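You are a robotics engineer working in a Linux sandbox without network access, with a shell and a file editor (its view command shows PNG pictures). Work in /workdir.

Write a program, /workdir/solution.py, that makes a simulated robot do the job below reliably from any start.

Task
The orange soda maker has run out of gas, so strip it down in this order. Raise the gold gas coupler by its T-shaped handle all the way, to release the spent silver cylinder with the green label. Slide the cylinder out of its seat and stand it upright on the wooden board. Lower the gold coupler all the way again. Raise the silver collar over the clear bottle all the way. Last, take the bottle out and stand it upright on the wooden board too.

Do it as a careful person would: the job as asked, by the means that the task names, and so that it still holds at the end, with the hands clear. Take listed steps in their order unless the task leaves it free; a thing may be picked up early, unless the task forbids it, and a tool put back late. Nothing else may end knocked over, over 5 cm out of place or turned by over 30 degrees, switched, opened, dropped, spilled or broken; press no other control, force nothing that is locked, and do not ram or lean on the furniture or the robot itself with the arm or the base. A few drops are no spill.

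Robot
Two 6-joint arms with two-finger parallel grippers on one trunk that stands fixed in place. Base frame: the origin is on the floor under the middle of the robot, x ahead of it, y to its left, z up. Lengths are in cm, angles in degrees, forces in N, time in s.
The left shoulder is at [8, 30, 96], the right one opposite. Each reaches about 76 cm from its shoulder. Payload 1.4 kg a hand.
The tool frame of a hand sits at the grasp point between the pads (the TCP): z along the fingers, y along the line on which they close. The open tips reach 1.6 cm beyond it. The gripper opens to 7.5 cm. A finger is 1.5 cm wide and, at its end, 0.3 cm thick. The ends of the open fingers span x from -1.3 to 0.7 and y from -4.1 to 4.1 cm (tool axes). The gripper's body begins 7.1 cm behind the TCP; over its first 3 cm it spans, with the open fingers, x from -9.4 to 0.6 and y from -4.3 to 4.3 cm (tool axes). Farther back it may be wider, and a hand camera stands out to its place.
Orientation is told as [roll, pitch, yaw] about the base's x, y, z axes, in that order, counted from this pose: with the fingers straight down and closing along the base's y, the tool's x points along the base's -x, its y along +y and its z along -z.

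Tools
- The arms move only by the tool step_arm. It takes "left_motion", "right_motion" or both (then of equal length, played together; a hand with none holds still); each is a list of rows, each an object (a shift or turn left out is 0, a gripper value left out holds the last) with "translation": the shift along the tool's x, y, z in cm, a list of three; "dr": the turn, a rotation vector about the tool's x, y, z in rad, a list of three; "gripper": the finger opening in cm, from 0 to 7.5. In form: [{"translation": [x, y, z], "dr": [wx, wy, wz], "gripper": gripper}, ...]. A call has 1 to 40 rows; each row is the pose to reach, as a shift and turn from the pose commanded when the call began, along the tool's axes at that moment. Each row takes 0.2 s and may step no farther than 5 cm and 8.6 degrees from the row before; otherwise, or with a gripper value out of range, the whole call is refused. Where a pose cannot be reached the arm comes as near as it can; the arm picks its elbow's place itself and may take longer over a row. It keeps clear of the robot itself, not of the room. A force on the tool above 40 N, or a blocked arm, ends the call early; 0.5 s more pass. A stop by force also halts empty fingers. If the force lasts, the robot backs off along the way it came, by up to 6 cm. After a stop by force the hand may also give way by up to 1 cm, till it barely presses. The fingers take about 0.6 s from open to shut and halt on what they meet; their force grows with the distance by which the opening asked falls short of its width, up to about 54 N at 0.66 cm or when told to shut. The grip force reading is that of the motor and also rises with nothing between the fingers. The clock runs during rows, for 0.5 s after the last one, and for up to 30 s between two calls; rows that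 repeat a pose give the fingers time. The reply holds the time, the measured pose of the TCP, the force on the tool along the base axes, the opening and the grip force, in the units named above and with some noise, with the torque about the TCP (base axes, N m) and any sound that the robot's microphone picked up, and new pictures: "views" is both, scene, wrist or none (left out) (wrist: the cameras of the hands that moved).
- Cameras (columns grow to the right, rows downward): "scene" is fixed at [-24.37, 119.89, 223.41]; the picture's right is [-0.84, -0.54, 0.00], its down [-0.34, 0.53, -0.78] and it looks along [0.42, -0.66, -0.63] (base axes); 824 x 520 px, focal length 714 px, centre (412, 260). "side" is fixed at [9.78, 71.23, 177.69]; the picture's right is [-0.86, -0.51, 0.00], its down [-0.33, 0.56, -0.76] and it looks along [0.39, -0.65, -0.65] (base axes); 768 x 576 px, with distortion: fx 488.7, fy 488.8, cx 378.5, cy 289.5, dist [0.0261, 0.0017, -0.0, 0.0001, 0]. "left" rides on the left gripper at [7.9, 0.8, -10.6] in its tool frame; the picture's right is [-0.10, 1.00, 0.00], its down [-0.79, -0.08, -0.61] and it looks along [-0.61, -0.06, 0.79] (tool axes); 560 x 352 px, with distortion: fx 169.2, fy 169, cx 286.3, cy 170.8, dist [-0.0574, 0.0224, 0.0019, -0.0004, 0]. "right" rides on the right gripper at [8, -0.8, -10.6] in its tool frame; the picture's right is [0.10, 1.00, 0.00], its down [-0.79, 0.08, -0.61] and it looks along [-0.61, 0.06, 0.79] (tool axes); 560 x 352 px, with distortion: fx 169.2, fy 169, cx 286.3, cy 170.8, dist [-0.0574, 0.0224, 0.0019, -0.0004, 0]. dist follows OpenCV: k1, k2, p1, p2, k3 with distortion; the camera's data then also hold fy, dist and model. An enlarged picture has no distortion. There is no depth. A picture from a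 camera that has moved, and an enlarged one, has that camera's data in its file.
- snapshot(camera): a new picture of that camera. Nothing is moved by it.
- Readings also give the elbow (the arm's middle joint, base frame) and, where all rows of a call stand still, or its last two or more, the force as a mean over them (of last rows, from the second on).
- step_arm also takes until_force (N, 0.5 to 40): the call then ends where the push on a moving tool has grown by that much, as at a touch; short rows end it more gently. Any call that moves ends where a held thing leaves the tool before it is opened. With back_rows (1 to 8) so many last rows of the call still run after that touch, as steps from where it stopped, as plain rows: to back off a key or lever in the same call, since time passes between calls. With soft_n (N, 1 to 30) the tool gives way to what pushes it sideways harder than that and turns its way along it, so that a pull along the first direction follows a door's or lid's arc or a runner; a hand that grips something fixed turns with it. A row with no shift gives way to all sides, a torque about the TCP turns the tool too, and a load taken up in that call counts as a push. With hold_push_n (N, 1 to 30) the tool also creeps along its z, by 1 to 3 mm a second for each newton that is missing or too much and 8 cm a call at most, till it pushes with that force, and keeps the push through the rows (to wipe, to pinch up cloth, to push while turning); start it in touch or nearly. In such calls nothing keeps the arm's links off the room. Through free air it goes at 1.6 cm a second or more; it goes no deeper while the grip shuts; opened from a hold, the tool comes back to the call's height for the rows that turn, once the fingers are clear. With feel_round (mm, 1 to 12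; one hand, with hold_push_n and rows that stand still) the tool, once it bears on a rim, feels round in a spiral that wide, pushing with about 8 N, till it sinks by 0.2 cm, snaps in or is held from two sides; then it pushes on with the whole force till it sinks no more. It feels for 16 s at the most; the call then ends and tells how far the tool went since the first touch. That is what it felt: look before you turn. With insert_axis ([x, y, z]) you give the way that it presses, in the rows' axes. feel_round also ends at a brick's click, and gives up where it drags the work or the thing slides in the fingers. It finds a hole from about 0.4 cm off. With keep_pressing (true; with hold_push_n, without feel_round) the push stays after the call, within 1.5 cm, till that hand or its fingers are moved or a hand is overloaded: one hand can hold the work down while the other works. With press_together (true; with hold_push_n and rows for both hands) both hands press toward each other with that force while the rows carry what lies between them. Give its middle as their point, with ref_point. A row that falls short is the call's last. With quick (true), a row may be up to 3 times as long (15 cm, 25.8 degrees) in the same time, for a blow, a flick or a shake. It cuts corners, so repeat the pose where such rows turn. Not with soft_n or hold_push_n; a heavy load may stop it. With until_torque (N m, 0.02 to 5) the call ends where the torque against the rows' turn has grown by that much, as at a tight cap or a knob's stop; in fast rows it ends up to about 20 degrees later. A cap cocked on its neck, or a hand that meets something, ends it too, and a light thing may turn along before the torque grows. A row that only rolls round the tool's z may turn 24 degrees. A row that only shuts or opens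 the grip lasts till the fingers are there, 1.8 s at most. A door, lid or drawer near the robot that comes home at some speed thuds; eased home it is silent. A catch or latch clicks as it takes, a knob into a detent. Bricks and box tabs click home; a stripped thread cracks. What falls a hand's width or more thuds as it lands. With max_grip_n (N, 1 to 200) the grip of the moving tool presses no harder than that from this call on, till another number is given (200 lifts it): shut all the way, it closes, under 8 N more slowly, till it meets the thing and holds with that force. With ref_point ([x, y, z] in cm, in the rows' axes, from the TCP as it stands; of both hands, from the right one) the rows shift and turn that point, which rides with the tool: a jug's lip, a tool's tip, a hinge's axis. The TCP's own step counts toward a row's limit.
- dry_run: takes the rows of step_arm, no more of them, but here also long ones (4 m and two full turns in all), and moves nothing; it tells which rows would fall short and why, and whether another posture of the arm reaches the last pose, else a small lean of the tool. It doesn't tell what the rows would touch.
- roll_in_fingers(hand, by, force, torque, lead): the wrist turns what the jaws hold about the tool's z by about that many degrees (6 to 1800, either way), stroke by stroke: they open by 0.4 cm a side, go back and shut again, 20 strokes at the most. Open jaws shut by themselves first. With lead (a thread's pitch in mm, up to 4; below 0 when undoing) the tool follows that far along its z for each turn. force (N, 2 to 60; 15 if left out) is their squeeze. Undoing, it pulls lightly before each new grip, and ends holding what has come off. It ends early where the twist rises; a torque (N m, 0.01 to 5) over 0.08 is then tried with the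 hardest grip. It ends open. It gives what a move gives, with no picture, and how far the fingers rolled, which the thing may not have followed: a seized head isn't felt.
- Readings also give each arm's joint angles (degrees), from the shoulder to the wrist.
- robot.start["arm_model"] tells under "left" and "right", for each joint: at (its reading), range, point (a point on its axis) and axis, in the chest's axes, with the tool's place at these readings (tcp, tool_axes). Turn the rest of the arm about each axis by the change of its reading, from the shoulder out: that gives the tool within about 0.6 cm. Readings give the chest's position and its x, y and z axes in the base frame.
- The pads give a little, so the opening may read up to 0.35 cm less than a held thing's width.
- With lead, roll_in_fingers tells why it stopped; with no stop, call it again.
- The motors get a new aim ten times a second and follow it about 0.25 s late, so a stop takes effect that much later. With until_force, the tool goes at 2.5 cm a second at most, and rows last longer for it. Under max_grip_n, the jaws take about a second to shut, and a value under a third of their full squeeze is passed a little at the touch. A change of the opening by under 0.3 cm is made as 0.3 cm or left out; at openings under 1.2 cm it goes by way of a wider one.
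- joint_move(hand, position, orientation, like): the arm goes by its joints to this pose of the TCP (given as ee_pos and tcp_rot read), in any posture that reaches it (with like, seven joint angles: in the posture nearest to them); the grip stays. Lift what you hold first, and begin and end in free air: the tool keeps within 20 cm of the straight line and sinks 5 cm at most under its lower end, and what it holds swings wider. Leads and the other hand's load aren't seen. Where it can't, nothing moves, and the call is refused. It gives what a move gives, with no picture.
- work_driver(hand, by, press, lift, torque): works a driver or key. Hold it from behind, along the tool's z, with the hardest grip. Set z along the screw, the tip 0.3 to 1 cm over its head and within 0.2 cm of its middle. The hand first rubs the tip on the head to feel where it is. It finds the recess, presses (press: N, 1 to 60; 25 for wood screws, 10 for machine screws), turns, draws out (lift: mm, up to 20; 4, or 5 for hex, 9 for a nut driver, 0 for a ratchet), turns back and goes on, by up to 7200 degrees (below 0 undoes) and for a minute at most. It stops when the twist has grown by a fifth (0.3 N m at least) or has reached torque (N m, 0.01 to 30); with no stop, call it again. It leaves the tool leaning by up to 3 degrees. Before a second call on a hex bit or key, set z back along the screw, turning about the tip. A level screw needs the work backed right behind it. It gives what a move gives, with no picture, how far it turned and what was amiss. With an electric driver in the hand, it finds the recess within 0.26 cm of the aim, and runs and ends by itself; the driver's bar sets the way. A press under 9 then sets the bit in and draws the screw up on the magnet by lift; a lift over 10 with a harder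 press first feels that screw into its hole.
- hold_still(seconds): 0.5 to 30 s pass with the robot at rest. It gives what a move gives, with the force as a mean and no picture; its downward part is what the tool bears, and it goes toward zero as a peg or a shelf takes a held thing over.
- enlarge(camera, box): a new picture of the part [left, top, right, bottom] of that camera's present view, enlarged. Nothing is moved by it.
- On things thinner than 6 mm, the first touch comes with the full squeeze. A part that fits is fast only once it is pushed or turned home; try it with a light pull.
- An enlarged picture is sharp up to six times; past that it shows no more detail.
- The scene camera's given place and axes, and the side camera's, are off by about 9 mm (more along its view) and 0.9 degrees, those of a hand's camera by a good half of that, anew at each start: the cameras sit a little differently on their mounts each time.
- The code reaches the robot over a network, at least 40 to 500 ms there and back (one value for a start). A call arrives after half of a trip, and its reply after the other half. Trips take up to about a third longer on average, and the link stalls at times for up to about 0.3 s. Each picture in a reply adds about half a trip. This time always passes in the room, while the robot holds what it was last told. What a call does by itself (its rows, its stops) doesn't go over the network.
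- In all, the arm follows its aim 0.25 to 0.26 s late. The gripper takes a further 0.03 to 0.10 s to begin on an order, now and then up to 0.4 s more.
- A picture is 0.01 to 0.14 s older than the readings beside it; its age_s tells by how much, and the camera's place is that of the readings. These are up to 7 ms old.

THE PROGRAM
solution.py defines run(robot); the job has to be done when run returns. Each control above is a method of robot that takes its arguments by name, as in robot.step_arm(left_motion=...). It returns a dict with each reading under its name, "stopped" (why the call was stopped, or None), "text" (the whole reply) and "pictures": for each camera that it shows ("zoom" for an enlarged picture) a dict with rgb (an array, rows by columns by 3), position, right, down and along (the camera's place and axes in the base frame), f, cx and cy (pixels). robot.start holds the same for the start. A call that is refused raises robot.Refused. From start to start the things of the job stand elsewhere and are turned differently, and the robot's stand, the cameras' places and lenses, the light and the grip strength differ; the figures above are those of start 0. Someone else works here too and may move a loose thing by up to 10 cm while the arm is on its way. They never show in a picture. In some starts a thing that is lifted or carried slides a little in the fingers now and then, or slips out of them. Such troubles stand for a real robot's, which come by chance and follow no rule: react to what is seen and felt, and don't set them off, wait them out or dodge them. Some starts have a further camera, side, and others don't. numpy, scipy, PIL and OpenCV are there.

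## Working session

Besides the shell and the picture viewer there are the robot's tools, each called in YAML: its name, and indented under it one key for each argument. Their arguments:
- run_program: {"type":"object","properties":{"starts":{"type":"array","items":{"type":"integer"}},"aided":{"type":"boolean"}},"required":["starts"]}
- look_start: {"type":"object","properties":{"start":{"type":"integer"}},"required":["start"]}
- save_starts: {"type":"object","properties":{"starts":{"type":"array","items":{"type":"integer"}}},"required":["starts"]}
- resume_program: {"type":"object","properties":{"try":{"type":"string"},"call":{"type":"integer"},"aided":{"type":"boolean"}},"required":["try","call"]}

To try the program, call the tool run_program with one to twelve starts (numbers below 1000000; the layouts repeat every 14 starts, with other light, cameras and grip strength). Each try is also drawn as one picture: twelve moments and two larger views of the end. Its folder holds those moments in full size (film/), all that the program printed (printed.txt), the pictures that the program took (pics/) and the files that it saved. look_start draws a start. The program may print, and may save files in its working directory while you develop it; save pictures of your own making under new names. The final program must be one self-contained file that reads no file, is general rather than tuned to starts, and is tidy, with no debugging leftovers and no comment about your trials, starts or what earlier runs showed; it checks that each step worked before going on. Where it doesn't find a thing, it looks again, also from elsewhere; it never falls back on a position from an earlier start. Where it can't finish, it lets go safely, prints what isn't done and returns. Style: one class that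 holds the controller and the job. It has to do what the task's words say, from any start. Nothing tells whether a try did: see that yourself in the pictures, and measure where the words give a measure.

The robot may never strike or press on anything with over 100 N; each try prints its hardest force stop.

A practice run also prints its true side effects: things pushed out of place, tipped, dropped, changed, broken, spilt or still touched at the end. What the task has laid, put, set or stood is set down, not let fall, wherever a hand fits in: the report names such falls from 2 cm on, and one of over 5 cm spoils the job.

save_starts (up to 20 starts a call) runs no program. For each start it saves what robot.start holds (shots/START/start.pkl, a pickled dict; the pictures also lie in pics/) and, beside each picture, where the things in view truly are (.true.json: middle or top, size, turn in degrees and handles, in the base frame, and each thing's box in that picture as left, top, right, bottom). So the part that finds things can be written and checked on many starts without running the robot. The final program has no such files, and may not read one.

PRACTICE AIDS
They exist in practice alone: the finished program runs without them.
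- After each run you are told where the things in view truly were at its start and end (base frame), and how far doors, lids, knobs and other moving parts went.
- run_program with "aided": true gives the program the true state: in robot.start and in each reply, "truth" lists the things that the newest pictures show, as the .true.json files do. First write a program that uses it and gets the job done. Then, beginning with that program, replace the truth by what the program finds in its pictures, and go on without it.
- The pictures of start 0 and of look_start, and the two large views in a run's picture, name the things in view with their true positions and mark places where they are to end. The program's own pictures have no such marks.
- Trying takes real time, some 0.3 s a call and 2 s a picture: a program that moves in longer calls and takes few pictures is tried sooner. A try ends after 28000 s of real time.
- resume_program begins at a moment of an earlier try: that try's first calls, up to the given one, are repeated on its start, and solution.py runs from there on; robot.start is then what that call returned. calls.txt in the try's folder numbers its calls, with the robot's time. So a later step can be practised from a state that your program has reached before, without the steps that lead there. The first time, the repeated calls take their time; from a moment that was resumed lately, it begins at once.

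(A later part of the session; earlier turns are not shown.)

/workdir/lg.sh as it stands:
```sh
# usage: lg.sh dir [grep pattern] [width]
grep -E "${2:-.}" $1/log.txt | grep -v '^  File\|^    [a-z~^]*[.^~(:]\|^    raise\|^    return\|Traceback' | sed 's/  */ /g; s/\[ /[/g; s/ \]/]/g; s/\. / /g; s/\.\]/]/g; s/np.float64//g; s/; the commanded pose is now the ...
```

```bash
cd /workdir && sh lg.sh runs/034_start36 . 190 | awk '/move_slider collar/{f=1} f' | grep -v '^ board\|^ thing' | head -150
```

```text
>> move_slider collar 4.5 @131
132 316s r n13 [-30.5 -26 22.6] [28 39 -3] lag [0.1 -0.1 0.4] F[-1 1 -3] w7.50 | m[63.2 -15.4]t0 y-11 cp -0.0 col 4.5 cyl[-5.1 37.1 2.2]t0 bot[0 6.2 1.6]t0
133 318s r n4 [-20.9 -19.1 20.7] [28 24 -1] lag [0 0.1 -0.3] F[1 -3 4] w7.50 | m[63.2 -15.4]t0 y-11 cp -0.0 col 4.5 cyl[-5.1 37.1 2.2]t0 bot[0 6.2 1.6]t0
134 319s r n1 [-20.9 -19.1 20.6] [28 24 -1] lag [0.1 0.1 -0.2] F[0 -1 2] w7.50 | m[63.2 -15.4]t0 y-11 cp -0.0 col 4.5 cyl[-5.1 37.1 2.2]t0 bot[0 6.2 1.6]t0
 fit134_50 share 0.63 moved [-0.9 0.1 0.6] [-0.4 1.1 -1] 0.3s
>> grasp right column @134
135 321s r n1 [-20 -19.2 19.9] [29 23 -1] lag [0 0.1 -0.1] F[1 0 1] w7.20 | m[63.2 -15.4]t0 y-11 cp -0.0 col 4.5 cyl[-5.1 37.1 2.2]t0 bot[0 6.2 1.6]t0
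136 323s r n7 [-15.3 -1.8 14.1] [0 20 0] lag [0.2 0.1 0.1] F[-4 -5 -4] w7.20 | m[63.2 -15.4]t0 y-11 cp -0.0 col 4.5 cyl[-5.1 37.1 2.2]t0 bot[0 6.2 1.6]t0
137 324s r n1 [-15.3 -1.8 14] [0 20 0] lag [0.2 0.1 0.1] F[-2 -3 -2] w7.20 | m[63.2 -15.4]t0 y-11 cp -0.0 col 4.5 cyl[-5.1 37.1 2.2]t0 bot[0 6.2 1.6]t0
 fit137_51 share 0.58 moved [0.7 0.4 0.3] [1.8 2 -1] 0.2s
138 326s r n3 [-8.3 -1.7 14] [0 0 1] lag [0.2 0 -0.7] F[-2 0 2] w7.20 | m[63.2 -15.4]t0 y-11 cp -0.0 col 4.5 cyl[-5.1 37.1 2.2]t0 bot[0 6.2 1.6]t0
139 327s r n1 [-8.3 -1.7 14] [0 0 1] lag [0.2 0 -0.6] F[-1 0 0] w7.20 | m[63.2 -15.4]t0 y-11 cp -0.0 col 4.5 cyl[-5.1 37.1 2.2]t0 bot[0 6.2 1.6]t0
 fit139_52 share 0.71 moved [-0.9 -0.8 -0.3] [-0.2 -1.6 0.5] 0.2s
140 329s r n1 [-7.4 -1.7 13.1] [0 0 0] lag [0.2 -0.1 -0.6] F[0 2 2] w7.20 | m[63.2 -15.4]t0 y-11 cp -0.0 col 4.5 cyl[-5.1 37.1 2.2]t0 bot[0 6.2 1.6]t0
141 331s r n5 [-3.4 -1.8 12.1] [0 0 0] lag [0.4 -0 -0.2] F[-5 -1 0] w7.20 | m[63.2 -15.4]t0 y-11 cp -0.0 col 4.5 cyl[-5.1 37.1 2.2]t0 bot[0 6.2 1.6]t0
142 332s r n1 [-3.1 -1.8 12.6] [0 0 0] lag [0.3 0 -0.3] F[-2 0 0] w7.20 | m[63.2 -15.4]t0 y-11 cp -0.0 col 4.5 cyl[-5.1 37.1 2.2]t0 bot[0 6.2 1.6]t0
143 334s r n1 [-3.1 -1.9 12.6] [0 0 0] lag [0.3 0.1 -0.3] F[-5 0 0] w5.31 | m[63.2 -15.4]t0 y-11 cp -0.0 col 4.5 cyl[-5.1 37.1 2.2]t0 bot[0 6.2 1.6]t0
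144 337s l n13 [-43.8 43.2 21.7] [-4 38 2] lag [0.1 -0.1 0.4] F[-1 -1 -2] w7.50 | m[63.2 -15.4]t0 y-11 cp -0.0 col 4.5 cyl[-5.1 37.1 2.2]t0 bot[0 6.2 1.6]t0
145 341s l n12 [-21.2 15.2 20.1] [-28 25 1] lag [0.2 -0.4 0.3] F[-5 4 -4] w7.50 | m[63.2 -15.4]t0 y-11 cp -0.0 col 4.5 cyl[-5.1 37.1 2.2]t0 bot[0 6.2 1.6]t0
146 342s l n1 [-21.2 15.2 20.1] [-28 25 1] lag [0.2 -0.4 0.3] F[-3 2 -2] w7.50 | m[63.2 -15.4]t0 y-11 cp -0.0 col 4.5 cyl[-5.1 37.1 2.2]t0 bot[0 6.2 1.6]t0
 fit146_53 share 0.57 moved [0.3 0.3 -0.2] [0.3 -0.9 -1] 0.3s
>> grasp left collar @146
147 344s l n1 [-21.3 15 20.3] [-27 26 0] lag [0.1 -0.4 0.3] F[-2 2 -3] w3.60 | m[63.2 -15.4]t0 y-11 cp -0.0 col 4.5 cyl[-5.1 37.1 2.2]t0 bot[0 6.2 1.6]t0
148 348s l n16 [-8.2 18.2 25.8] [-68 -1 90] lag [0.3 0.1 -0.2] F[-12 2 -3] w3.60 | m[63.2 -15.4]t0 y-11 cp -0.0 col 4.5 cyl[-5.1 37.1 2.2]t0 bot[0 6.2 1.6]t0
149 349s l n1 [-8.2 18.2 25.9] [-68 0 90] lag [0.3 0 -0.3] F[-6 0 -1] w3.60 | m[63.2 -15.4]t0 y-11 cp -0.0 col 4.5 cyl[-5.1 37.1 2.2]t0 bot[0 6.2 1.6]t0
 fit149_54 share 0.67 moved [-0.5 0.3 -0.3] [1 -0.4 1] 0.3s
 target [0 0 0] err [-0.3 -0.4 0 -1.4 -2.8 1.9 5.8 -0 -0.8 -1.5]
150 351s l n2 [-4.1 16 25.3] [-68 0 90] lag [0.3 -0.2 -0.4] F[-9 3 -2] w3.60 | m[63.2 -15.4]t0 y-11 cp -0.0 col 4.5 cyl[-5.1 37.1 2.2]t0 bot[0 6.2 1.6]t0
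151 352s l n1 [-4.1 16 25.4] [-68 0 90] lag [0.3 -0.2 -0.4] F[-7 1 -2] w3.60 | m[63.2 -15.4]t0 y-11 cp -0.0 col 4.5 cyl[-5.1 37.1 2.2]t0 bot[0 6.2 1.6]t0
 fit151_55 share 0.65 moved [-0.2 -0.2 0.2] [-0.1 -0.4 0.2] 0.2s
 target [0 0 0] err [-0.3 -0.3 0 -1.2 -2.5 1.7 5.6 0.3 -0.7 -1.4]
152 354s l n1 [-3.3 15.4 25.1] [-68 0 90] lag [0.1 -0.2 -0.1] F[-10 3 -4] w3.60 | m[63.2 -15.4]t0 y-11 cp -0.0 col 4.5 cyl[-5.1 37.1 2.2]t0 bot[0 6.2 1.6]t0
153 356s l n5 [-0.1 13 26.1] [-68 0 91] lag [0.2 -0.3 -0.9] F[-9 4 -3] w3.60 | m[63.2 -15.4]t0 y-11 cp -0.0 col 4.5 cyl[-5.1 37.1 2.2]t0 bot[0 6.2 1.6]t0
154 357s l n1 [-0.1 12.9 25.3] [-68 0 90] lag [0.2 -0.3 -1] F[1 0 3] w3.60 | m[63.2 -15.4]t0 y-11 cp -0.0 col 4.5 cyl[-5.1 37.1 2.2]t0 bot[0 6.2 1.6]t0
155 358s l n1 [-0 12.8 25.1] [-68 0 90] lag [0.2 -0.3 -0.8] F[-5 2 0] w1.17 | m[63.2 -15.4]t0 y-11 cp -0.0 col 4.5 cyl[-5.1 37.1 2.2]t0 bot[0 6.2 1.6]t0
>> drive left collar 4.5 right @155
156 361s l n12 [-0 13.3 26.1] [-67 0 91] lag [0.1 0.9 1.7] F[7 -6 0] w1.17 | m[63.2 -15.4]t0 y-11 cp -0.0 col 4.5 cyl[-5.1 37.1 2.2]t0 bot[0.1 6.3 1.6]t0
156 361s r n12 [-3 -2 12.5] [-1 -1 0] lag [-0.5 -1.2 -3.5] F[1 3 5] w5.31 | m[63.2 -15.4]t0 y-11 cp -0.0 col 4.5 cyl[-5.1 37.1 2.2]t0 bot[0.1 6.3 1.6]t0
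157 363s l n11 [0.3 13.3 25.1] [-67 2 89] lag [-0.3 0.9 3.5] F[2 -3 -7] w1.23 !! ['left hand out of reach, approached as far as the arm can: row 3 (row 3: the arm is stretched; short by 1.0 
157 363s r n11 [-2.9 -2.2 12.4] [-1 -1 0] lag [-0.5 -1 -3.4] F[0 4 9] w5.31 !! ['left hand out of reach, approached as far as the arm can: row 3 (row 3: the arm is stretched; short by 1.0 cm
158 366s l n11 [-0.1 13.4 25.3] [-67 0 90] lag [0.2 0.7 2.5] F[2 -2 -1] w1.17 | m[63.3 -15.2]t0 y-11 cp -0.0 col 4.49 cyl[-5.1 36.9 2.2]t0 bot[-0.1 6.2 1.6]t0
158 366s r n11 [-2.9 -1.9 12.5] [-1 -2 0] lag [-0.6 -1.3 -3.4] F[-3 2 1] w5.28 | m[63.3 -15.2]t0 y-11 cp -0.0 col 4.49 cyl[-5.1 36.9 2.2]t0 bot[-0.1 6.2 1.6]t0
159 369s l n11 [-0 13.4 25.2] [-67 0 90] lag [0.1 0.7 2.6] F[-15 3 -7] w1.17 | m[63.3 -15.2]t0 y-11 cp -0.0 col 4.48 cyl[-5.1 36.9 2.2]t0 bot[-0.1 6.3 1.6]t0
159 369s r n11 [-3 -1.9 12.4] [-1 -2 0] lag [-0.6 -1.3 -3.4] F[-1 2 1] w5.28 | m[63.3 -15.2]t0 y-11 cp -0.0 col 4.48 cyl[-5.1 36.9 2.2]t0 bot[-0.1 6.3 1.6]t0
160 373s l n11 [-0.1 13.4 25.2] [-67 0 90] lag [0.2 0.7 2.6] F[2 0 1] w1.17 | m[63.3 -15.1]t0 y-10 cp -0.0 col 4.48 cyl[-4.5 36.9 2.2]t0 bot[0 6.2 1.7]t0
160 373s r n11 [-3 -1.8 12.5] [-1 -2 0] lag [-0.6 -1.4 -3.5] F[2 2 0] w5.28 | m[63.3 -15.1]t0 y-10 cp -0.0 col 4.48 cyl[-4.5 36.9 2.2]t0 bot[0 6.2 1.7]t0
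161 378s l n19 [-0.2 13.4 25.2] [-67 0 90] lag [0.3 0.7 2.6] F[-14 3 -8] w1.17 | m[63.3 -15.1]t0 y-10 cp -0.0 col 4.46 cyl[-4.5 36.9 2.2]t0 bot[-0.1 6.3 1.7]t0
161 378s r n19 [-3 -1.8 12.5] [0 -2 0] lag [-0.6 -1.3 -3.5] F[-4 1 -1] w5.28 | m[63.3 -15.1]t0 y-10 cp -0.0 col 4.46 cyl[-4.5 36.9 2.2]t0 bot[-0.1 6.3 1.7]t0
162 381s l n19 [-0.7 13.6 25.7] [-67 2 90] lag [0.7 0.4 2.1] F[2 -1 -2] w1.26 !! stopped in row 11 (left hand): the arm was blocked | m[63.1 -15]t0 y-9 cp -0.0 col 4.46 cyl[-3.6 36.9 2.2]t0 
162 381s r n19 [-3.1 -1.7 12.5] [0 -5 0] lag [-0.5 -1.5 -3.5] F[-4 0 6] w5.31 !! stopped in row 11 (left hand): the arm was blocked | m[63.1 -15]t0 y-9 cp -0.0 col 4.46 cyl[-3.6 36.9 2.2]t0 
163 384s l n20 [-0.9 14.1 26.7] [-66 2 90] lag [0.8 -0.1 1.5] F[-3 -1 -5] w1.26 !! stopped in row 10 (left hand): the arm was blocked | m[63.2 -14.5]t0 y-8 cp -0.0 col 3.66 cyl[-3 36.4 2.2]t
163 384s r n20 [-3.1 -1.4 12.5] [1 -5 0] lag [-0.5 -1.8 -3.5] F[-4 3 2] w5.28 !! stopped in row 10 (left hand): the arm was blocked | m[63.2 -14.5]t0 y-8 cp -0.0 col 3.66 cyl[-3 36.4 2.2]t0 
164 386s l n20 [-1.1 14.2 27.4] [-66 3 90] lag [1 -0.2 1.8] F[-17 2 -7] w1.26 !! stopped in row 10 (left hand): the force on the tool passed its limit at 40 N (the readings are from after th
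164 386s r n20 [-3.1 -1.1 12.6] [2 -5 1] lag [-0.6 -2 -3.6] F[3 2 1] w5.31 !! stopped in row 10 (left hand): the force on the tool passed its limit at 40 N (the readings are from after the s
165 389s l n20 [-0.8 13.7 27.2] [-68 2 90] lag [0.6 0.3 2.6] F[-2 0 -3] w1.23 !! stopped in row 4 (right hand): the arm was blocked ['left hand out of reach, approached as far as the arm can
165 389s r n20 [-2.7 -1.5 12.8] [1 -4 0] lag [-0.9 -1.6 -3.8] F[0 1 0] w5.28 !! stopped in row 4 (right hand): the arm was blocked ['left hand out of reach, approached as far as the arm can:
166 391s l n20 [-0.2 13.7 25.7] [-68 2 88] lag [0.1 0.4 4.1] F[6 -3 -1] w1.23 !! stopped in row 4 (right hand): the arm was blocked ['left hand out of reach, approached as far as the arm can
166 391s r n20 [-2.8 -1.5 12.7] [1 -4 0] lag [-0.8 -1.6 -3.6] F[1 0 0] w5.28 !! stopped in row 4 (right hand): the arm was blocked ['left hand out of reach, approached as far as the arm can:
167 393s l n20 [-0.8 13.9 26.2] [-68 2 90] lag [0.8 0.1 2.1] F[4 -3 0] w1.23 !! stopped in row 7 (left hand): the force on the tool passed its limit at 40 N (the readings are from after the 
167 393s r n20 [-3 -1.5 12.5] [1 -4 0] lag [-0.6 -1.6 -3.5] F[0 0 -2] w5.28 !! stopped in row 7 (left hand): the force on the tool passed its limit at 40 N (the readings are from after the s
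168 396s l n20 [-1.2 14.1 26.3] [-66 2 90] lag [1.1 -0.2 2.5] F[-8 0 -6] w1.23 !! stopped in row 7 (left hand): the force on the tool passed its limit at 40 N (the readings are from after th
168 396s r n20 [-3.1 -1.2 12.5] [2 -5 0] lag [-0.6 -2 -3.5] F[-4 0 3] w5.31 !! stopped in row 7 (left hand): the force on the tool passed its limit at 40 N (the readings are from after the s
169 398s l n20 [-1.4 14.4 27.2] [-67 2 90] lag [1.2 -0.6 1.6] F[-15 2 -8] w1.26 !! stopped in row 8 (left hand): the force on the tool passed its limit at 40 N (the readings are from after t
169 398s r n20 [-3.1 -1 12.6] [3 -5 1] lag [-0.6 -2.2 -3.6] F[3 3 2] w5.31 !! stopped in row 8 (left hand): the force on the tool passed its limit at 40 N (the readings are from after the st
170 401s l n20 [-1.2 14.4 27.5] [-67 2 90] lag [1 -0.4 2.1] F[-2 -2 -2] w1.26 !! stopped in row 9 (left hand): the force on the tool passed its limit at 40 N (the readings are from after the
170 401s r n20 [-2.9 -1 12.6] [2 -5 1] lag [-0.8 -2.2 -3.6] F[1 1 0] w5.28 !! stopped in row 9 (left hand): the force on the tool passed its limit at 40 N (the readings are from after the st
171 403s l n20 [-0.4 14 25.4] [-68 3 87] lag [0.2 0.1 4.6] F[8 -2 -1] w1.23 !! stopped in row 4 (right hand): the arm was blocked ['left hand out of reach, approached as far as the arm can: 
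171 403s r n20 [-2.7 -1.2 12.7] [2 -4 0] lag [-0.9 -1.9 -3.7] F[0 2 -1] w5.28 !! stopped in row 4 (right hand): the arm was blocked ['left hand out of reach, approached as far as the arm can
172 406s l n20 [-1.5 14.4 27.4] [-66 2 90] lag [1.3 -0.6 0.6] F[-12 2 -8] w1.23 !! stopped in row 8 (left hand): the force on the tool passed its limit at 40 N (the readings are from after t
172 406s r n20 [-3.1 -1 12.5] [3 -5 0] lag [-0.6 -2.2 -3.5] F[-3 1 2] w5.31 !! stopped in row 8 (left hand): the force on the tool passed its limit at 40 N (the readings are from after the s
173 411s l n20 [-0.8 14.2 27.7] [-67 1 88] lag [0.4 -0.1 2.1] F[4 -1 -2] w1.17 !! stopped in row 19 (left hand): the arm was blocked ['left hand out of reach, approached as far as the arm ca
173 411s r n20 [-2.9 -1.2 12.5] [1 -4 0] lag [-0.8 -1.9 -3.5] F[1 0 1] w5.28 !! stopped in row 19 (left hand): the arm was blocked ['left hand out of reach, approached as far as the arm can:
174 412s l n1 [-0.4 14.1 26.6] [-67 2 87] lag [-0.3 0.1 1.2] F[8 -4 -2] w1.17 | m[63.4 -14.5]t0 y-8 cp -0.0 col 0.0 cyl[-3.2 36.4 2.2]t0 bot[-0.2 6.4 1.5]t0
174 412s r n1 [-2.9 -1.2 12.5] [1 -4 0] lag [0 -0 -0] F[-3 0 1] w5.28 | m[63.4 -14.5]t0 y-8 cp -0.0 col 0.0 cyl[-3.2 36.4 2.2]t0 bot[-0.2 6.4 1.5]t0
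 done drive False {'coupler': 0.0, 'collar': (2.67)} {'coupler': 27.0, 'collar': 36.0} | m[63.4 -14.5]t0 y-8 cp -0.0 col 0.0 cyl[-3.2 36.4 2.2]t0 bot[-0.2 6.4 1.5]t0
175 414s l n1 [-1.1 14.2 29.4] [-67 0 91] lag [0.3 -0.1 -1.7] F[3 -2 0] w2.97 | m[63.4 -14.4]t0 y-8 cp -0.0 col 0.0 cyl[-3.2 36.3 2.2]t0 bot[-0.2 6.3 1.5]t0
176 416s l n8 [-10.1 20.3 28.1] [-66 1 90] lag [0.2 -0 -0.4] F[5 -1 1] w2.97 | m[63.4 -14.4]t0 y-8 cp -0.0 col 0.06 cyl[-3.2 36.3 2.2]t0 bot[-0.2 6.3 1.5]t0
177 418s r n1 [-2.9 -1.2 12.5] [1 -4 0] lag [0 0 0] F[1 0 0] w7.20 | m[63.4 -14.4]t0 y-8 cp -0.0 col 0.06 cyl[-3.2 36.3 2.2]t0 bot[-0.2 6.3 1.5]t0
178 420s r n8 [-13.6 -1.5 12.9] [1 -2 0] lag [-0.3 0.2 0.5] F[5 4 0] w7.20 | m[63.4 -14.4]t0 y-8 cp -0.0 col 0.06 cyl[-3.2 36.3 2.2]t0 bot[-0.2 6.3 1.5]t0
179 426s r n26 [-42.2 -57.4 11] [-72 57 -8] lag [0.7 -0.8 -0.6] F[0 2 -1] w7.20 | m[63.4 -14.4]t0 y-8 cp -0.0 col 0.06 cyl[-3.2 36.3 2.2]t0 bot[-0.2 6.3 1.5]t0
!! setback in move_slider the collar stopped short
181 435s l n33 [-65.5 67.7 9.4] [88 56 -8] lag [0.2 0.9 1.4] F[0 -4 -4] w2.97 | m[63.4 -14.4]t0 y-8 cp -0.0 col 0.06 cyl[-3.2 36.3 2.2]t0 bot[-0.2 6.3 1.5]t0
>> survey @182
 fit183_56 share 0.69 moved [0.1 1 0] [0 0 3] 0.2s
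 fit184_57 share 0.81 moved [0.1 1 0] [0 0 3.2] 0.2s
>> move_slider collar 4.5 @184
185 443s r n13 [-31.1 -25.6 21.9] [25 38 -3] lag [0.4 -0.1 0.4] F[-3 0 -5] w7.20 | m[63.4 -14.4]t0 y-8 cp -0.0 col 0.06 cyl[-3.2 36.3 2.2]t0 bot[-0.2 6.3 1.5]t0
186 445s r n5 [-20.8 -19 20.6] [28 24 -1] lag [0.2 -0.1 -0.2] F[3 -3 4] w7.20 | m[63.4 -14.4]t0 y-8 cp -0.0 col 0.06 cyl[-3.2 36.3 2.2]t0 bot[-0.2 6.3 1.5]t0
187 447s r n1 [-20.8 -19 20.5] [28 24 -1] lag [0.2 -0.1 -0.1] F[0 0 2] w7.50 | m[63.4 -14.4]t0 y-8 cp -0.0 col 0.06 cyl[-3.2 36.3 2.2]t0 bot[-0.2 6.3 1.5]t0
188 448s r n1 [-20.8 -19 20.5] [28 24 -1] lag [0.2 -0.1 -0.1] F[0 -1 3] w7.50 | m[63.4 -14.4]t0 y-8 cp -0.0 col 0.06 cyl[-3.2 36.3 2.2]t0 bot[-0.2 6.3 1.5]t0
 fit188_62 share 0.67 moved [-0 0.1 0] [-0 -0 -0.1] 0.2s
>> grasp right column @188
189 450s r n1 [-20.8 -19 20.5] [29 24 -1] lag [0.2 -0.1 -0.1] F[0 -1 2] w7.20 | m[63.4 -14.4]t0 y-8 cp -0.0 col 0.06 cyl[-3.2 36.3 2.2]t0 bot[-0.2 6.3 1.5]t0
190 452s r n7 [-15.2 -2.1 13.9] [0 20 0] lag [0.2 0.2 0.3] F[-4 -4 -2] w7.20 | m[63.4 -14.4]t0 y-8 cp -0.0 col 0.06 cyl[-3.2 36.3 2.2]t0 bot[-0.2 6.3 1.5]t0
191 453s r n1 [-15.2 -2.1 13.9] [0 20 0] lag [0.2 0.2 0.3] F[-2 -2 -2] w7.20 | m[63.4 -14.4]t0 y-8 cp -0.0 col 0.06 cyl[-3.2 36.3 2.2]t0 bot[-0.2 6.3 1.5]t0
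 fit191_63 share 0.64 moved [0.8 0.4 0.2] [1.5 1.5 -1.1] 0.2s
192 455s r n3 [-8.2 -1.5 14] [0 -1 1] lag [0.2 -0 -0.4] F[-2 0 1] w7.20 | m[63.4 -14.4]t0 y-8 cp -0.0 col 0.06 cyl[-3.2 36.3 2.2]t0 bot[-0.2 6.3 1.5]t0
193 456s r n1 [-8.2 -1.5 13.9] [0 -1 1] lag [0.2 -0 -0.4] F[-2 1 0] w7.20 | m[63.4 -14.4]t0 y-8 cp -0.0 col 0.06 cyl[-3.2 36.3 2.2]t0 bot[-0.2 6.3 1.5]t0
 fit193_64 share 0.73 moved [-0.7 -0.7 -0.3] [-0.3 -1.5 -0.1] 0.2s
194 458s r n1 [-7.4 -1.8 13.2] [0 0 0] lag [0.1 -0 -0.5] F[-3 -1 -1] w7.20 | m[63.4 -14.4]t0 y-8 cp -0.0 col 0.06 cyl[-3.2 36.3 2.2]t0 bot[-0.2 6.3 1.5]t0
195 460s r n5 [-3.3 -1.7 12.2] [0 0 0] lag [0.3 -0.1 -0.3] F[-4 -2 1] w7.20 | m[63.4 -14.4]t0 y-8 cp -0.0 col 0.06 cyl[-3.2 36.3 2.2]t0 bot[-0.2 6.3 1.5]t0
196 462s r n1 [-3.2 -1.9 12.2] [0 0 0] lag [0.2 0.1 -0.3] F[-4 -1 0] w5.31 | m[63.4 -14.4]t0 y-8 cp -0.0 col 0.06 cyl[-3.2 36.3 2.2]t0 bot[-0.2 6.3 1.5]t0
197 466s l n13 [-42.1 43.8 22.1] [-7 39 0] lag [0.2 0.1 0.3] F[-2 1 -2] w2.97 | m[63.4 -14.4]t0 y-8 cp -0.0 col 0.07 cyl[-3.2 36.3 2.2]t0 bot[-0.2 6.3 1.5]t0
198 469s l n12 [-21.3 15.6 20] [-28 25 0] lag [0.3 -0.5 0.2] F[-5 4 -4] w2.97 | m[63.4 -14.4]t0 y-8 cp -0.0 col 0.07 cyl[-3.2 36.3 2.2]t0 bot[-0.2 6.3 1.5]t0
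199 471s l n1 [-21.1 15.4 20.1] [-28 25 1] lag [0.2 -0.3 0.2] F[0 2 -1] w7.47 | m[63.4 -14.4]t0 y-8 cp -0.0 col 0.07 cyl[-3.2 36.3 2.2]t0 bot[-0.2 6.3 1.5]t0
200 472s l n1 [-21.1 15.4 20.1] [-28 25 1] lag [0.2 -0.3 0.2] F[-2 2 -2] w7.47 | m[63.4 -14.4]t0 y-8 cp -0.0 col 0.08 cyl[-3.2 36.3 2.2]t0 bot[-0.2 6.3 1.5]t0
 fit200_65 share 0.61 moved [0.4 0.3 1.1] [1.1 1.4 -1] 0.2s
>> grasp left collar @200
201 474s l n1 [-21.5 15 19.1] [-27 23 0] lag [0.2 -0.3 0.1] F[-3 2 -2] w3.57 | m[63.4 -14.4]t0 y-8 cp -0.0 col 0.08 cyl[-3.2 36.3 2.2]t0 bot[-0.2 6.3 1.5]t0
202 478s l n16 [-8.2 18.3 28.3] [-68 -1 90] lag [0.3 0.1 -0.2] F[-10 1 -5] w3.57 | m[63.4 -14.4]t0 y-8 cp -0.0 col 0.08 cyl[-3.2 36.3 2.2]t0 bot[-0.2 6.3 1.5]t0
203 479s l n1 [-8.2 18.3 28.3] [-68 -1 90] lag [0.3 0.1 -0.2] F[-6 1 -3] w3.57 | m[63.4 -14.4]t0 y-8 cp -0.0 col 0.09 cyl[-3.2 36.3 2.2]t0 bot[-0.2 6.3 1.5]t0
 fit203_66 share 0.67 moved [-1.3 -0.3 -1.5] [0.6 -1.4 2] 0.2s
>> find_slider collar @203
 seen 4.19 | m[63.4 -14.4]t0 y-8 cp -0.0 col 0.09 cyl[-3.2 36.3 2.2]t0 bot[-0.2 6.3 1.5]t0
 target [0 0 4.2] err [-0.3 -0.6 0 -1.2 -2.7 1.6 5.7 0.3 -0.5 -1.5]
204 481s l n2 [-4.1 16.2 29.6] [-68 0 90] lag [0.2 -0.3 -0.3] F[-8 2 -2] w3.57 | m[63.4 -14.4]t0 y-8 cp -0.0 col 0.09 cyl[-3.2 36.3 2.2]t0 bot[-0.2 6.3 1.5]t0
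205 482s l n1 [-4.1 16.1 29.6] [-68 0 90] lag [0.2 -0.2 -0.4] F[-7 2 -3] w3.57 | m[63.4 -14.4]t0 y-8 cp -0.0 col 0.09 cyl[-3.2 36.3 2.2]t0 bot[-0.2 6.3 1.5]t0
 fit205_67 share 0.69 moved [-0.1 0 0.2] [-0.1 -0.3 0] 0.2s
>> find_slider collar @205
 seen 4.12 | m[63.4 -14.4]t0 y-8 cp -0.0 col 0.09 cyl[-3.2 36.3 2.2]t0 bot[-0.2 6.3 1.5]t0
 target [0 0 4.1] err [-0.3 -0.5 0 -1 -2.4 1.6 5.5 0.4 -0.5 -1.4]
206 484s l n1 [-3.4 15.4 29.4] [-68 0 90] lag [0.2 -0.3 -0.4] F[-10 3 -4] w3.57 | m[63.4 -14.4]t0 y-8 cp -0.0 col 0.09 cyl[-3.2 36.3 2.2]t0 bot[-0.2 6.3 1.5]t0
207 485s l n5 [0.4 13.2 27.9] [-68 1 88] lag [-0.3 -0.5 1.2] F[3 0 1] w3.57 | m[63.5 -14.5]t0 y-8 cp -0.0 col 0.09 cyl[-3.3 36.4 2.2]t0 bot[-0.2 6.4 1.5]t0
208 487s l n2 [0.1 13.3 29.8] [-68 -1 91] lag [-0.5 -0.9 0.8] F[-3 3 -1] w3.57 !! ['left hand out of reach, approached as far as the arm can: row 2 (row 2: the arm is stretched; short by 0.9
!! setback in grasp a pose was out of reach
!! setback in move_slider a pose was out of reach
209 488s r n1 [-3.2 -1.9 12.2] [-1 0 0] lag [0 -0 -0] F[-1 1 0] w5.31 | m[63.5 -14.5]t0 y-8 cp -0.0 col 0.1 cyl[-3.3 36.4 2.2]t0 bot[-0.2 6.4 1.5]t0
210 489s r n1 [-3.3 -1.9 12.2] [-1 0 0] lag [0 -0 -0] F[-1 2 0] w7.20 | m[63.5 -14.5]t0 y-8 cp -0.0 col 0.1 cyl[-3.3 36.4 2.2]t0 bot[-0.2 6.4 1.5]t0
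211 492s r n8 [-14.1 -1.7 13.8] [0 0 0] lag [-0.1 -0.1 0.1] F[4 2 0] w7.20 | m[63.5 -14.5]t0 y-8 cp -0.0 col 0.1 cyl[-3.3 36.4 2.2]t0 bot[-0.2 6.4 1.5]t0
212 493s l n1 [0.2 13.5 28.6] [-67 0 90] lag [-0.3 -0.2 1.5] F[10 -4 2] w3.57 | m[63.5 -14.5]t0 y-8 cp -0.0 col 0.11 cyl[-3.3 36.4 2.2]t0 bot[-0.2 6.4 1.5]t0
213 494s l n1 [0.1 13.5 29] [-67 0 90] lag [-0.2 -0.1 1.1] F[4 -2 1] w2.97 | m[63.5 -14.5]t0 y-8 cp -0.0 col 0.17 cyl[-3.3 36.4 2.2]t0 bot[-0.2 6.4 1.5]t0
214 497s l n8 [-8.8 19.5 28.8] [-67 0 89] lag [-0.4 0.1 1.3] F[9 -1 3] w2.97 | m[63.5 -14.4]t0 y-8 cp -0.0 col 0.22 cyl[-3.3 36.3 2.2]t0 bot[-0.2 6.3 1.5]t0
215 505s l n33 [-62.3 70.4 10.8] [91 57 -1] lag [0.5 0.5 -0.1] F[-1 -5 -3] w2.97 | m[63.5 -14.4]t0 y-8 cp -0.0 col 0.22 cyl[-3.3 36.3 2.2]t0 bot[-0.2 6.3 1.5]t0
215 505s r n33 [-44.2 -56.4 10.5] [-71 58 -4] lag [-0.1 -0.5 0.1] F[-1 6 -4] w7.20 | m[63.5 -14.4]t0 y-8 cp -0.0 col 0.22 cyl[-3.3 36.3 2.2]t0 bot[-0.2 6.3 1.5]t0
>> survey @216
 fit217_68 share 0.70 moved [0.1 -0 0] [0 0 0.1] 0.2s
 fit218_69 share 0.79 moved [0 0 0] [0 0 -0] 0.2s
>> move_slider collar 4.5 @218
219 512s r n13 [-30.9 -25.9 21.9] [25 38 -3] lag [0.2 0.2 0.4] F[-1 0 -2] w7.20 | m[63.5 -14.4]t0 y-8 cp -0.0 col 0.22 cyl[-3.3 36.3 2.2]t0 bot[-0.2 6.3 1.5]t0
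220 514s r n5 [-21 -18.8 20.7] [28 24 -1] lag [0.2 0 -0.3] F[0 -1 2] w7.20 | m[63.5 -14.4]t0 y-8 cp -0.0 col 0.22 cyl[-3.3 36.3 2.2]t0 bot[-0.2 6.3 1.5]t0
221 516s r n1 [-21 -18.9 20.6] [28 24 -1] lag [0.2 0 -0.3] F[0 0 2] w7.50 | m[63.5 -14.4]t0 y-8 cp -0.0 col 0.22 cyl[-3.3 36.3 2.2]t0 bot[-0.2 6.3 1.5]t0
222 517s r n1 [-21 -18.9 20.6] [28 24 -1] lag [0.2 0 -0.3] F[0 0 1] w7.50 | m[63.5 -14.4]t0 y-8 cp -0.0 col 0.22 cyl[-3.3 36.3 2.2]t0 bot[-0.2 6.3 1.5]t0
 fit222_74 share 0.68 moved [0 -0 0] [-0 -0 -0] 0.2s
>> grasp right column @222
223 518s r n1 [-21 -18.8 20.6] [28 24 -1] lag [0.2 0.1 -0.2] F[0 0 1] w7.20 | m[63.5 -14.4]t0 y-8 cp -0.0 col 0.22 cyl[-3.3 36.3 2.2]t0 bot[-0.2 6.3 1.5]t0
224 521s r n7 [-15.2 -2.1 13.9] [0 20 0] lag [0.3 0.4 0.2] F[-3 -2 -2] w7.20 | m[63.5 -14.4]t0 y-8 cp -0.0 col 0.22 cyl[-3.3 36.3 2.2]t0 bot[-0.2 6.3 1.5]t0
225 522s r n1 [-15.2 -2.1 13.9] [0 20 0] lag [0.2 0.4 0.2] F[-3 -3 -2] w7.20 | m[63.5 -14.4]t0 y-8 cp -0.0 col 0.22 cyl[-3.3 36.3 2.2]t0 bot[-0.2 6.3 1.5]t0
 fit225_75 share 0.63 moved [0.6 0.3 0.2] [1.7 1.5 -0.6] 0.2s
226 524s r n3 [-8.1 -1.3 14.1] [-1 -1 1] lag [0.1 -0.1 -0.7] F[-2 0 2] w7.20 | m[63.5 -14.4]t0 y-8 cp -0.0 col 0.22 cyl[-3.3 36.3 2.2]t0 bot[-0.2 6.3 1.5]t0
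227 525s r n1 [-8.1 -1.4 14.1] [0 -1 1] lag [0 -0 -0.7] F[-1 1 3] w7.20 | m[63.5 -14.4]t0 y-8 cp -0.0 col 0.22 cyl[-3.3 36.3 2.2]t0 bot[-0.2 6.3 1.5]t0
```

```bash
cd /workdir && sh lg.sh runs/034_start36 . 175 | awk '/@222/{f=1} f' | grep -v '^ board\|^ thing' | sed 's/| m.*col /| col /; s/cyl\[.*//' | sed -n 12,62p; sh lg.sh runs/034_start36 'out of reach' 600 | head -3
```

```text
231 532s r n1 [-3.1 -1.9 12.5] [0 0 0] lag [0.3 0.1 -0.3] F[-4 0 0] w5.28 | col 0.22 
232 535s l n13 [-42.3 44 20.9] [-5 37 2] lag [-0.1 0.1 -0.1] F[-2 -2 -5] w2.97 | col 0.23 
233 538s l n12 [-21.4 15.3 19.9] [-28 25 0] lag [0.3 -0.3 0] F[-6 4 -5] w2.97 | col 0.23 
234 540s l n1 [-21.4 15.3 19.9] [-28 25 0] lag [0.3 -0.3 -0] F[-3 2 -3] w7.50 | col 0.23 
235 541s l n1 [-21.4 15.3 19.9] [-28 25 0] lag [0.3 -0.3 -0] F[-1 1 -2] w7.50 | col 0.24 
 fit235_77 share 0.59 moved [0.1 0.1 0.2] [0.3 0.5 -0.2] 0.2s
>> grasp left collar @235
236 543s l n1 [-21.3 15.2 19.8] [-28 24 0] lag [0.1 -0.2 -0.1] F[-2 2 -3] w3.60 | col 0.24 
237 547s l n16 [-8.4 18.3 29.6] [-68 -1 90] lag [0.3 0.1 -0.2] F[-10 0 -5] w3.60 | col 0.24 
238 548s l n1 [-8.4 18.3 29.6] [-68 -1 90] lag [0.3 0.1 -0.3] F[-7 1 -3] w3.60 | col 0.25 
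 fit238_78 share 0.67 moved [-1.4 -0.3 -1.7] [0.8 -1.7 2] 0.2s
>> find_slider collar @238
 seen 4.04 | col 0.25 
 target [0 0 4] err [-0.3 -0.7 0 -1.2 -3.2 1.8 6.3 0.3 -0.6 -1.8]
239 550s l n2 [-4 16.1 29.3] [-68 0 90] lag [0.1 -0.2 -0.2] F[-8 3 -3] w3.60 | col 0.25 
240 551s l n1 [-4 16.1 29.3] [-68 0 90] lag [0.2 -0.2 -0.2] F[-6 2 -3] w3.60 | col 0.25 
 fit240_79 share 0.70 moved [-0.2 0.1 0.2] [-0.6 -0.5 0.1] 0.2s
>> find_slider collar @240
 seen 3.92 | col 0.25 
 target [0 0 3.9] err [-0.3 -0.6 0 -0.8 -2.3 1.7 5.2 0.4 -0.6 -1.3]
241 553s l n1 [-3.6 15.3 29.8] [-68 0 91] lag [0.3 -0.2 -0.8] F[4 -1 3] w3.60 | col 0.25 
242 555s l n5 [0.5 13.1 27.9] [-68 1 88] lag [-0.2 -0.4 0.5] F[-2 0 0] w3.60 | col 0.25 
243 556s l n2 [0.1 13.2 29.8] [-68 -1 91] lag [-0.4 -0.6 -0] F[4 0 1] w3.60 | col 0.26 
244 557s l n1 [-0.5 13.2 30.9] [-68 -1 91] lag [0 -1 -1.8] F[-4 3 1] w3.60 | col 0.26 
245 559s l n2 [0.1 13.1 29.5] [-68 0 91] lag [-0.1 -1.2 -2.1] F[-1 2 2] w3.60 | col 0.26 
246 560s l n1 [-0.1 12.8 29.5] [-68 0 90] lag [0.1 -1 -2.1] F[-5 4 0] w1.17 | col 0.3 
>> drive left collar 4.5 right @246
247 562s l n20 [-0.5 13.9 30.2] [-65 2 90] lag [0.2 0.1 1.9] F[-4 0 -5] w1.23 !! stopped in row 6 (left hand): the arm was blocked ['left hand out of reach, approached as far 
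247 562s r n20 [-3.1 -1.6 12.5] [1 -5 0] lag [-0.4 -1.6 -3.6] F[0 1 -1] w5.28 !! stopped in row 6 (left hand): the arm was blocked ['left hand out of reach, approached as far 
248 565s l n20 [-0.1 13.9 29.7] [-66 1 90] lag [-0.3 0.1 3] F[8 -2 -1] w1.20 !! stopped in row 4 (right hand): the arm was blocked ['left hand out of reach, approached as far 
248 565s r n20 [-3 -1.5 12.5] [1 -4 0] lag [-0.5 -1.7 -3.6] F[1 3 0] w5.28 !! stopped in row 4 (right hand): the arm was blocked ['left hand out of reach, approached as far as
249 567s l n20 [-0.4 14.1 29.4] [-64 3 89] lag [0.1 -0.2 2.9] F[-6 1 -7] w1.26 !! stopped in row 6 (left hand): the arm was blocked ['left hand out of reach, approached as far
249 567s r n20 [-3.3 -1.3 12.4] [2 -5 0] lag [-0.3 -1.9 -3.5] F[-2 0 0] w5.28 !! stopped in row 6 (left hand): the arm was blocked ['left hand out of reach, approached as far 
250 568s l n1 [-0.4 14.1 29.9] [-65 2 90] lag [-0.1 0 -0.5] F[8 -3 2] w1.23 | col -0.0 
250 568s r n1 [-3.3 -1.3 12.4] [2 -5 0] lag [0 0 0] F[-1 0 -1] w5.28 | col -0.0 
 done drive True {'coupler': 0.0, 'collar': (3.77)} {'coupler': 27.0, 'collar': 36.0} | col -0.0 
251 570s l n1 [-0.4 14.3 29.8] [-65 3 89] lag [-0 -0.1 -0.4] F[2 -1 -1] w3.03 | col 0.0 
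252 572s l n8 [-10.1 20.1 31.3] [-64 1 92] lag [0.2 -0.2 -1.4] F[4 -3 1] w3.03 | col 0.0 
253 574s r n1 [-3.3 -1.5 12] [1 -4 0] lag [0.1 0.2 0.5] F[-3 -1 0] w7.20 | col 0.01 
254 576s r n8 [-13.9 -1.6 12.5] [1 -2 -1] lag [-0.4 0.2 0.9] F[5 2 -1] w7.20 | col 0.01 
255 582s r n26 [-45.6 -56.2 11.8] [-76 57 -8] lag [1.1 -1 -1.5] F[-1 1 -2] w7.20 | col 0.01 
257 588s l n16 [-20.5 15.1 20] [-28 24 0] lag [-0.3 -0.3 -1.3] F[-1 1 -2] w3.03 | col 0.01 
258 589s l n1 [-20.5 15 20] [-28 24 1] lag [-0.3 -0.2 -1.3] F[-3 3 -3] w7.47 | col 0.01 
259 590s l n1 [-20.5 15 20] [-28 24 1] lag [-0.3 -0.2 -1.3] F[-3 2 -3] w7.47 | col 0.01 
 fit259_80 share 0.62 moved [0.5 0.3 1.2] [-1.9 1.5 0.9] 0.2s
>> find_slider collar @259
 seen 4.26 | col 0.01 
260 597s l n27 [-62.3 69.9 7.3] [84 57 -6] lag [-0.3 0.9 2] F[1 -2 -1] w7.47 | col 0.01 
>> survey @261
 fit262_81 share 0.71 moved [-0.3 0.8 0] [0 0 2.3] 0.3s
 fit263_82 share 0.79 moved [-0.3 0.8 0] [0 0 2.2] 0.3s
157 363s l n11 [0.3 13.3 25.1] [-67 2 89] lag [-0.3 0.9 3.5] F[2 -3 -7] w1.23 !! ['left hand out of reach, approached as far as the arm can: row 3 (row 3: the arm is stretched; short by 1.0 cm and 1.0 degrees)'] | m[63.2 -15.4]t0 y-11 cp -0.0 col 4.49 cyl[-5.1 37.1 2.1]t0 bot[0.1 6.2 1.6]t0
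157 363s r n11 [-2.9 -2.2 12.4] [-1 -1 0] lag [-0.5 -1 -3.4] F[0 4 9] w5.31 !! ['left hand out of reach, approached as far as the arm can: row 3 (row 3: the arm is stretched; short by 1.0 cm and 1.0 degrees)'] | m[63.2 -15.4]t0 y-11 cp -0.0 col 4.49 cyl[-5.1 37.1 2.1]t0 bot[0.1 6.2 1.6]t0
165 389s l n20 [-0.8 13.7 27.2] [-68 2 90] lag [0.6 0.3 2.6] F[-2 0 -3] w1.23 !! stopped in row 4 (right hand): the arm was blocked ['left hand out of reach, approached as far as the arm can: row 3 (row 3: the arm is stretched; short by 3.1 cm and 4.0 degrees)'] | m[63.6 -14.9]t1 y-9 cp -0.0 col 3.66 cyl[-4.1 36.7 2]t0 bot[-0.3 6.4 1.6]t1
```

```bash
cd /workdir && sh lg.sh runs/034_start52 . 200 | awk '/>> stand_cyl/{f=1} f' | grep -v '^ board' | head -62
```

```text
>> stand_cylinder @49
50 130s r n13 [-34.8 -31.9 21.7] [26 39 5] lag [-0.1 -0.1 0.2] F[-3 1 -5] w7.46 | m[67.9 -5.1]t0 y-2 cp 5.2 col 4.5 cyl[-0.1 -8.4 1.6]t0 bot[-0 6.2 1.5]t0
51 132s r n7 [-21.2 -19.3 20.4] [28 24 0] lag [0.2 0.2 -0.2] F[0 -1 3] w7.46 | m[67.9 -5.1]t0 y-2 cp 5.2 col 4.5 cyl[-0.1 -8.4 1.6]t0 bot[-0 6.2 1.5]t0
52 134s r n1 [-21.2 -19.3 20.4] [29 24 0] lag [0.2 0.2 -0.2] F[0 -2 2] w7.46 | m[67.9 -5.1]t0 y-2 cp 5.2 col 4.5 cyl[-0.1 -8.4 1.6]t0 bot[-0 6.2 1.5]t0
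 fit052_16 share 0.66 moved [1.2 0.4 -0.1] [-0.1 -0 2.9] 0.3s
>> pick right cylinder 60.6 @52
>> grasp right cylinder @52
53 136s r n6 [-6.6 -20.4 17.5] [60 21 0] lag [-0.1 -0.1 -0] F[-10 5 -6] w7.46 | m[67.9 -5.1]t0 y-2 cp 5.2 col 4.5 cyl[-0.1 -8.4 1.6]t0 bot[-0 6.2 1.5]t0
54 138s r n1 [-6.6 -20.4 17.6] [60 21 0] lag [-0 -0.1 -0.1] F[-8 1 -4] w7.46 | m[67.9 -5.1]t0 y-2 cp 5.2 col 4.5 cyl[-0.1 -8.4 1.6]t0 bot[-0 6.2 1.5]t0
 fit054_17 share 0.70 moved [-0.4 -0.6 -0.8] [-0.1 -0.8 -0.5] 0.3s
 target [0 -8.5 1.6] err [0.3 1.3 0 1.3 0.9 -0.1 1.8 1.6 0.1 -0.2]
55 140s r n4 [-3.5 -14.8 17.7] [61 -1 -1] lag [0 0.1 -1] F[-3 0 1] w7.46 | m[67.9 -5.1]t0 y-2 cp 5.2 col 4.5 cyl[-0.1 -8.4 1.6]t0 bot[-0 6.2 1.5]t0
56 141s r n1 [-3.5 -14.8 17.7] [61 -1 -1] lag [0 0.1 -1] F[0 -1 2] w7.46 | m[67.9 -5.1]t0 y-2 cp 5.2 col 4.5 cyl[-0.1 -8.4 1.6]t0 bot[-0 6.2 1.5]t0
 fit056_18 share 0.65 moved [-0.9 0.2 -0.2] [0.8 -0 -3.1] 0.3s
 target [0 -8.5 1.6] err [0.7 1.8 0 1.1 2 -2.7 0.2 3 -0.9 0.7]
57 143s r n2 [-2.2 -12.2 16.2] [61 0 1] lag [0.2 0.2 -0.7] F[-2 0 1] w7.46 | m[67.9 -5.1]t0 y-2 cp 5.2 col 4.5 cyl[-0.1 -8.4 1.6]t0 bot[-0 6.2 1.5]t0
58 145s r n5 [-0.1 -8.5 15.7] [60 0 1] lag [0.3 0.2 -0.4] F[-6 -1 0] w7.46 | m[67.9 -5.1]t0 y-2 cp 5.2 col 4.5 cyl[-0.1 -8.4 1.6]t0 bot[-0 6.2 1.5]t0
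59 147s r n1 [0.1 -8.6 15.7] [60 0 1] lag [0 0.3 -0.4] F[-4 -1 0] w5.78 | m[67.9 -5.1]t0 y-2 cp 5.2 col 4.5 cyl[-0.1 -8.5 1.6]t0 bot[-0 6.2 1.5]t0
60 148s r n1 [0.1 -8.6 15.7] [60 0 1] lag [0 0.3 -0.4] F[-4 -2 0] w5.78 | m[67.9 -5.1]t0 y-2 cp 5.2 col 4.5 cyl[-0.1 -8.5 1.6]t0 bot[-0 6.2 1.5]t0
 fit060_19 share 0.97 moved [0 0.1 0.2] [-0.3 -0.5 0] 0.1s
 done pick [0.2 -8.5 1.8] | m[67.9 -5.1]t0 y-2 cp 5.2 col 4.5 cyl[-0.1 -8.5 1.6]t0 bot[-0 6.2 1.5]t0
61 150s r n4 [0.2 -9.9 15.7] [61 -6 3] lag [-0 -0.1 -0.6] F[4 0 0] w5.78 | m[67.9 -5.1]t0 y-2 cp 5.2 col 4.5 cyl[-0.1 -9.3 1.8]t4 bot[-0 6.2 1.5]t0
62 151s r n1 [0.2 -10.1 15.8] [61 -6 3] lag [-0.1 -0.3 -0.7] F[1 2 2] w5.78 | m[67.9 -5.1]t0 y-2 cp 5.2 col 4.5 cyl[-0.1 -9.5 1.8]t5 bot[-0 6.2 1.5]t0
63 152s r n1 [0.2 -10.2 15.7] [60 -6 3] lag [-0.1 -0.4 -0.9] F[2 2 2] w5.78 | m[67.9 -5.1]t0 y-2 cp 5.2 col 4.5 cyl[-0.1 -9.6 1.8]t5 bot[-0 6.2 1.5]t0
64 160s r n28 [-8.8 -17.8 14.9] [55 5 9] lag [0 0.1 10] F[-1 0 -4] w5.76 !! stopped in row 28 (right hand): the arm was blocked | m[67.8 -5.1]t0 y-3 cp 5.2 col 4.5 cyl[-8.8 -17.5 0.3]t9 bot[-0 6.3 1.5
!! setback in hop stopped in row 28 (right hand): the arm was blocked
!! setback in stand_cylinder stopped in row 28 (right hand): the arm was blocked
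>> put_down right @64
65 162s r n8 [-10.7 -17.7 14.6] [57 -1 0] lag [-0.3 -0.5 -1.2] F[3 0 -1] w5.74 | m[67.8 -5.1]t0 y-3 cp 5.2 col 4.5 cyl[-10.6 -17.1 0.1]t1 bot[-0 6.3 1.5]t0
 done hop [-10.3 -17.4 0.6] | m[67.8 -5.1]t0 y-3 cp 5.2 col 4.5 cyl[-10.6 -17.1 0.1]t1 bot[-0 6.3 1.5]t0
 done put_down [-10.3 -17.4 0.6] | m[67.8 -5.1]t0 y-3 cp 5.2 col 4.5 cyl[-10.6 -17.1 0.1]t1 bot[-0 6.3 1.5]t0
66 163s r n1 [-10.7 -17.5 14.5] [57 -1 0] lag [0.1 -0.2 0] F[-7 2 -3] w5.74 | m[67.8 -5.1]t0 y-3 cp 5.2 col 4.5 cyl[-10.6 -17.1 0.1]t1 bot[-0 6.3 1.5]t0
67 165s r n1 [-10.3 -17.5 16] [57 -3 -4] lag [-0.3 -0.1 -1.5] F[2 0 -3] w7.46 | m[67.8 -5.1]t0 y-3 cp 5.2 col 4.5 cyl[-10.5 -16.8 -0]t0 bot[-0 6.3 1.5]t0
68 167s r n8 [-15.7 -27 17.1] [57 -4 -6] lag [-0.8 0.1 -2] F[6 -3 -1] w7.46 | m[67.8 -5.1]t0 y-3 cp 5.2 col 4.5 cyl[-10.5 -16.8 -0]t0 bot[-0 6.3 1.5]t0
69 173s r n23 [-47.6 -60.7 9.1] [-56 61 20] lag [-1.6 -0.2 1.8] F[0 4 -3] w7.46 | m[67.8 -5.1]t0 y-3 cp 5.2 col 4.5 cyl[-10.5 -16.8 -0]t0 bot[-0 6.3 1.5]t0
>> survey @70
 fit071_20 share 0.78 moved [-0 -0 0] [0 0 -0.2] 0.2s
 fit072_21 share 0.79 moved [-0 0 0] [0 0 -0.1] 0.3s
 thing072_25 cylinder at [-10.7 -16.6 0] q0.80 true [-10.5 -16.8 -0] 1.0s
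>> stand_cylinder @72
>> pick right cylinder 47.9 @72
>> grasp right cylinder @72
73 181s r n13 [-36.1 -32.3 21.4] [24 40 5] lag [-0.1 0 0.3] F[1 1 -1] w7.46 | m[67.8 -5.1]t0 y-3 cp 5.2 col 4.5 cyl[-10.5 -16.8 -0]t0 bot[-0 6.3 1.5]t0
74 184s r n6 [-20.5 -27.2 16.1] [48 20 0] lag [0.3 0.2 0.4] F[-5 2 -3] w7.46 | m[67.8 -5.1]t0 y-3 cp 5.2 col 4.5 cyl[-10.5 -16.8 -0]t0 bot[-0 6.3 1.5]t0
75 185s r n1 [-20.5 -27.2 16.1] [48 20 0] lag [0.3 0.2 0.4] F[-3 1 -2] w7.46 | m[67.8 -5.1]t0 y-3 cp 5.2 col 4.5 cyl[-10.5 -16.8 -0]t0 bot[-0 6.3 1.5]t0
 fit075_26 share 0.77 moved [-0.5 -0.5 0.1] [-1.3 0 -0] 0.1s
 target [-10.9 -16.9 0] err [-0.1 1.1 0 1 -0.8 -0.8 3.7 0.8 -0.4 -1.8]
76 187s r n3 [-15.3 -22 16.1] [48 -1 -1] lag [0 0.1 -0.5] F[0 -1 3] w7.46 | m[67.8 -5.1]t0 y-3 cp 5.2 col 4.5 cyl[-10.5 -16.8 -0]t0 bot[-0 6.3 1.5]t0
77 188s r n1 [-15.3 -22 16.1] [49 -1 -1] lag [-0 0.1 -0.5] F[0 0 2] w7.46 | m[67.8 -5.1]t0 y-3 cp 5.2 col 4.5 cyl[-10.5 -16.8 -0]t0 bot[-0 6.3 1.5]t0
 fit077_27 share 0.75 moved [-0.3 -0.5 -0.1] [-0.6 0 0] 0.1s
 target [-11.9 -16.8 0] err [-0.1 1 0 0.8 -1.2 -0.8 4.8 0.8 -0.4 -2.1]
78 190s r n2 [-14.8 -19.9 15.2] [48 0 0] lag [0 0.1 -0.8] F[0 -1 3] w7.46 | m[67.8 -5.1]t0 y-3 cp 5.2 col 4.5 cyl[-10.5 -16.8 -0]t0 bot[-0 6.3 1.5]t0
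79 192s r n5 [-12.2 -16.9 13.8] [48 0 0] lag [0.3 0.1 -0.1] F[-5 -1 -1] w7.46 | m[67.8 -5.1]t0 y-3 cp 5.2 col 4.5 cyl[-10.5 -16.8 -0]t0 bot[-0 6.3 1.5]t0
80 193s r n1 [-12 -16.8 14.2] [48 0 0] lag [0.3 0.1 0.1] F[-3 -1 -1] w7.46 | m[67.8 -5.1]t0 y-3 cp 5.2 col 4.5 cyl[-10.5 -16.8 -0]t0 bot[-0 6.3 1.5]t0
81 195s r n1 [-11.8 -16.9 14.3] [47 0 0] lag [0.2 0.2 0] F[-3 0 0] w5.74 | m[67.8 -5.1]t0 y-3 cp 5.2 col 4.5 cyl[-10.6 -16.8 -0]t0 bot[-0 6.3 1.5]t0
82 196s r n1 [-11.8 -16.9 14.3] [47 0 0] lag [0.2 0.2 0] F[-3 0 0] w5.74 | m[67.8 -5.1]t0 y-3 cp 5.2 col 4.5 cyl[-10.6 -16.8 -0]t0 bot[-0 6.3 1.5]t0
 fit082_28 share 0.94 moved [-0.2 -0.1 -0.1] [1.6 -1.1 -0] 0.1s
 done pick [-12 -17 -0.1] | m[67.8 -5.1]t0 y-3 cp 5.2 col 4.5 cyl[-10.6 -16.8 -0]t0 bot[-0 6.3 1.5]t0
>> carry right [-10.9 7 0] 65 @82
83 206s r n39 [-11 6.9 14.4] [65 1 2] lag [0.3 0.2 -0.8] F[1 0 3] w5.74 | m[67.8 -5.1]t0 y-3 cp 5.2 col 4.5 cyl[-10 7 0.1]t2 bot[-0 6.3 1.5]t0
 done hop [-11.6 6.7 0] | m[67.8 -5.1]t0 y-3 cp 5.2 col 4.5 cyl[-10 7 0.1]t2 bot[-0 6.3 1.5]t0
>> release right @83
```

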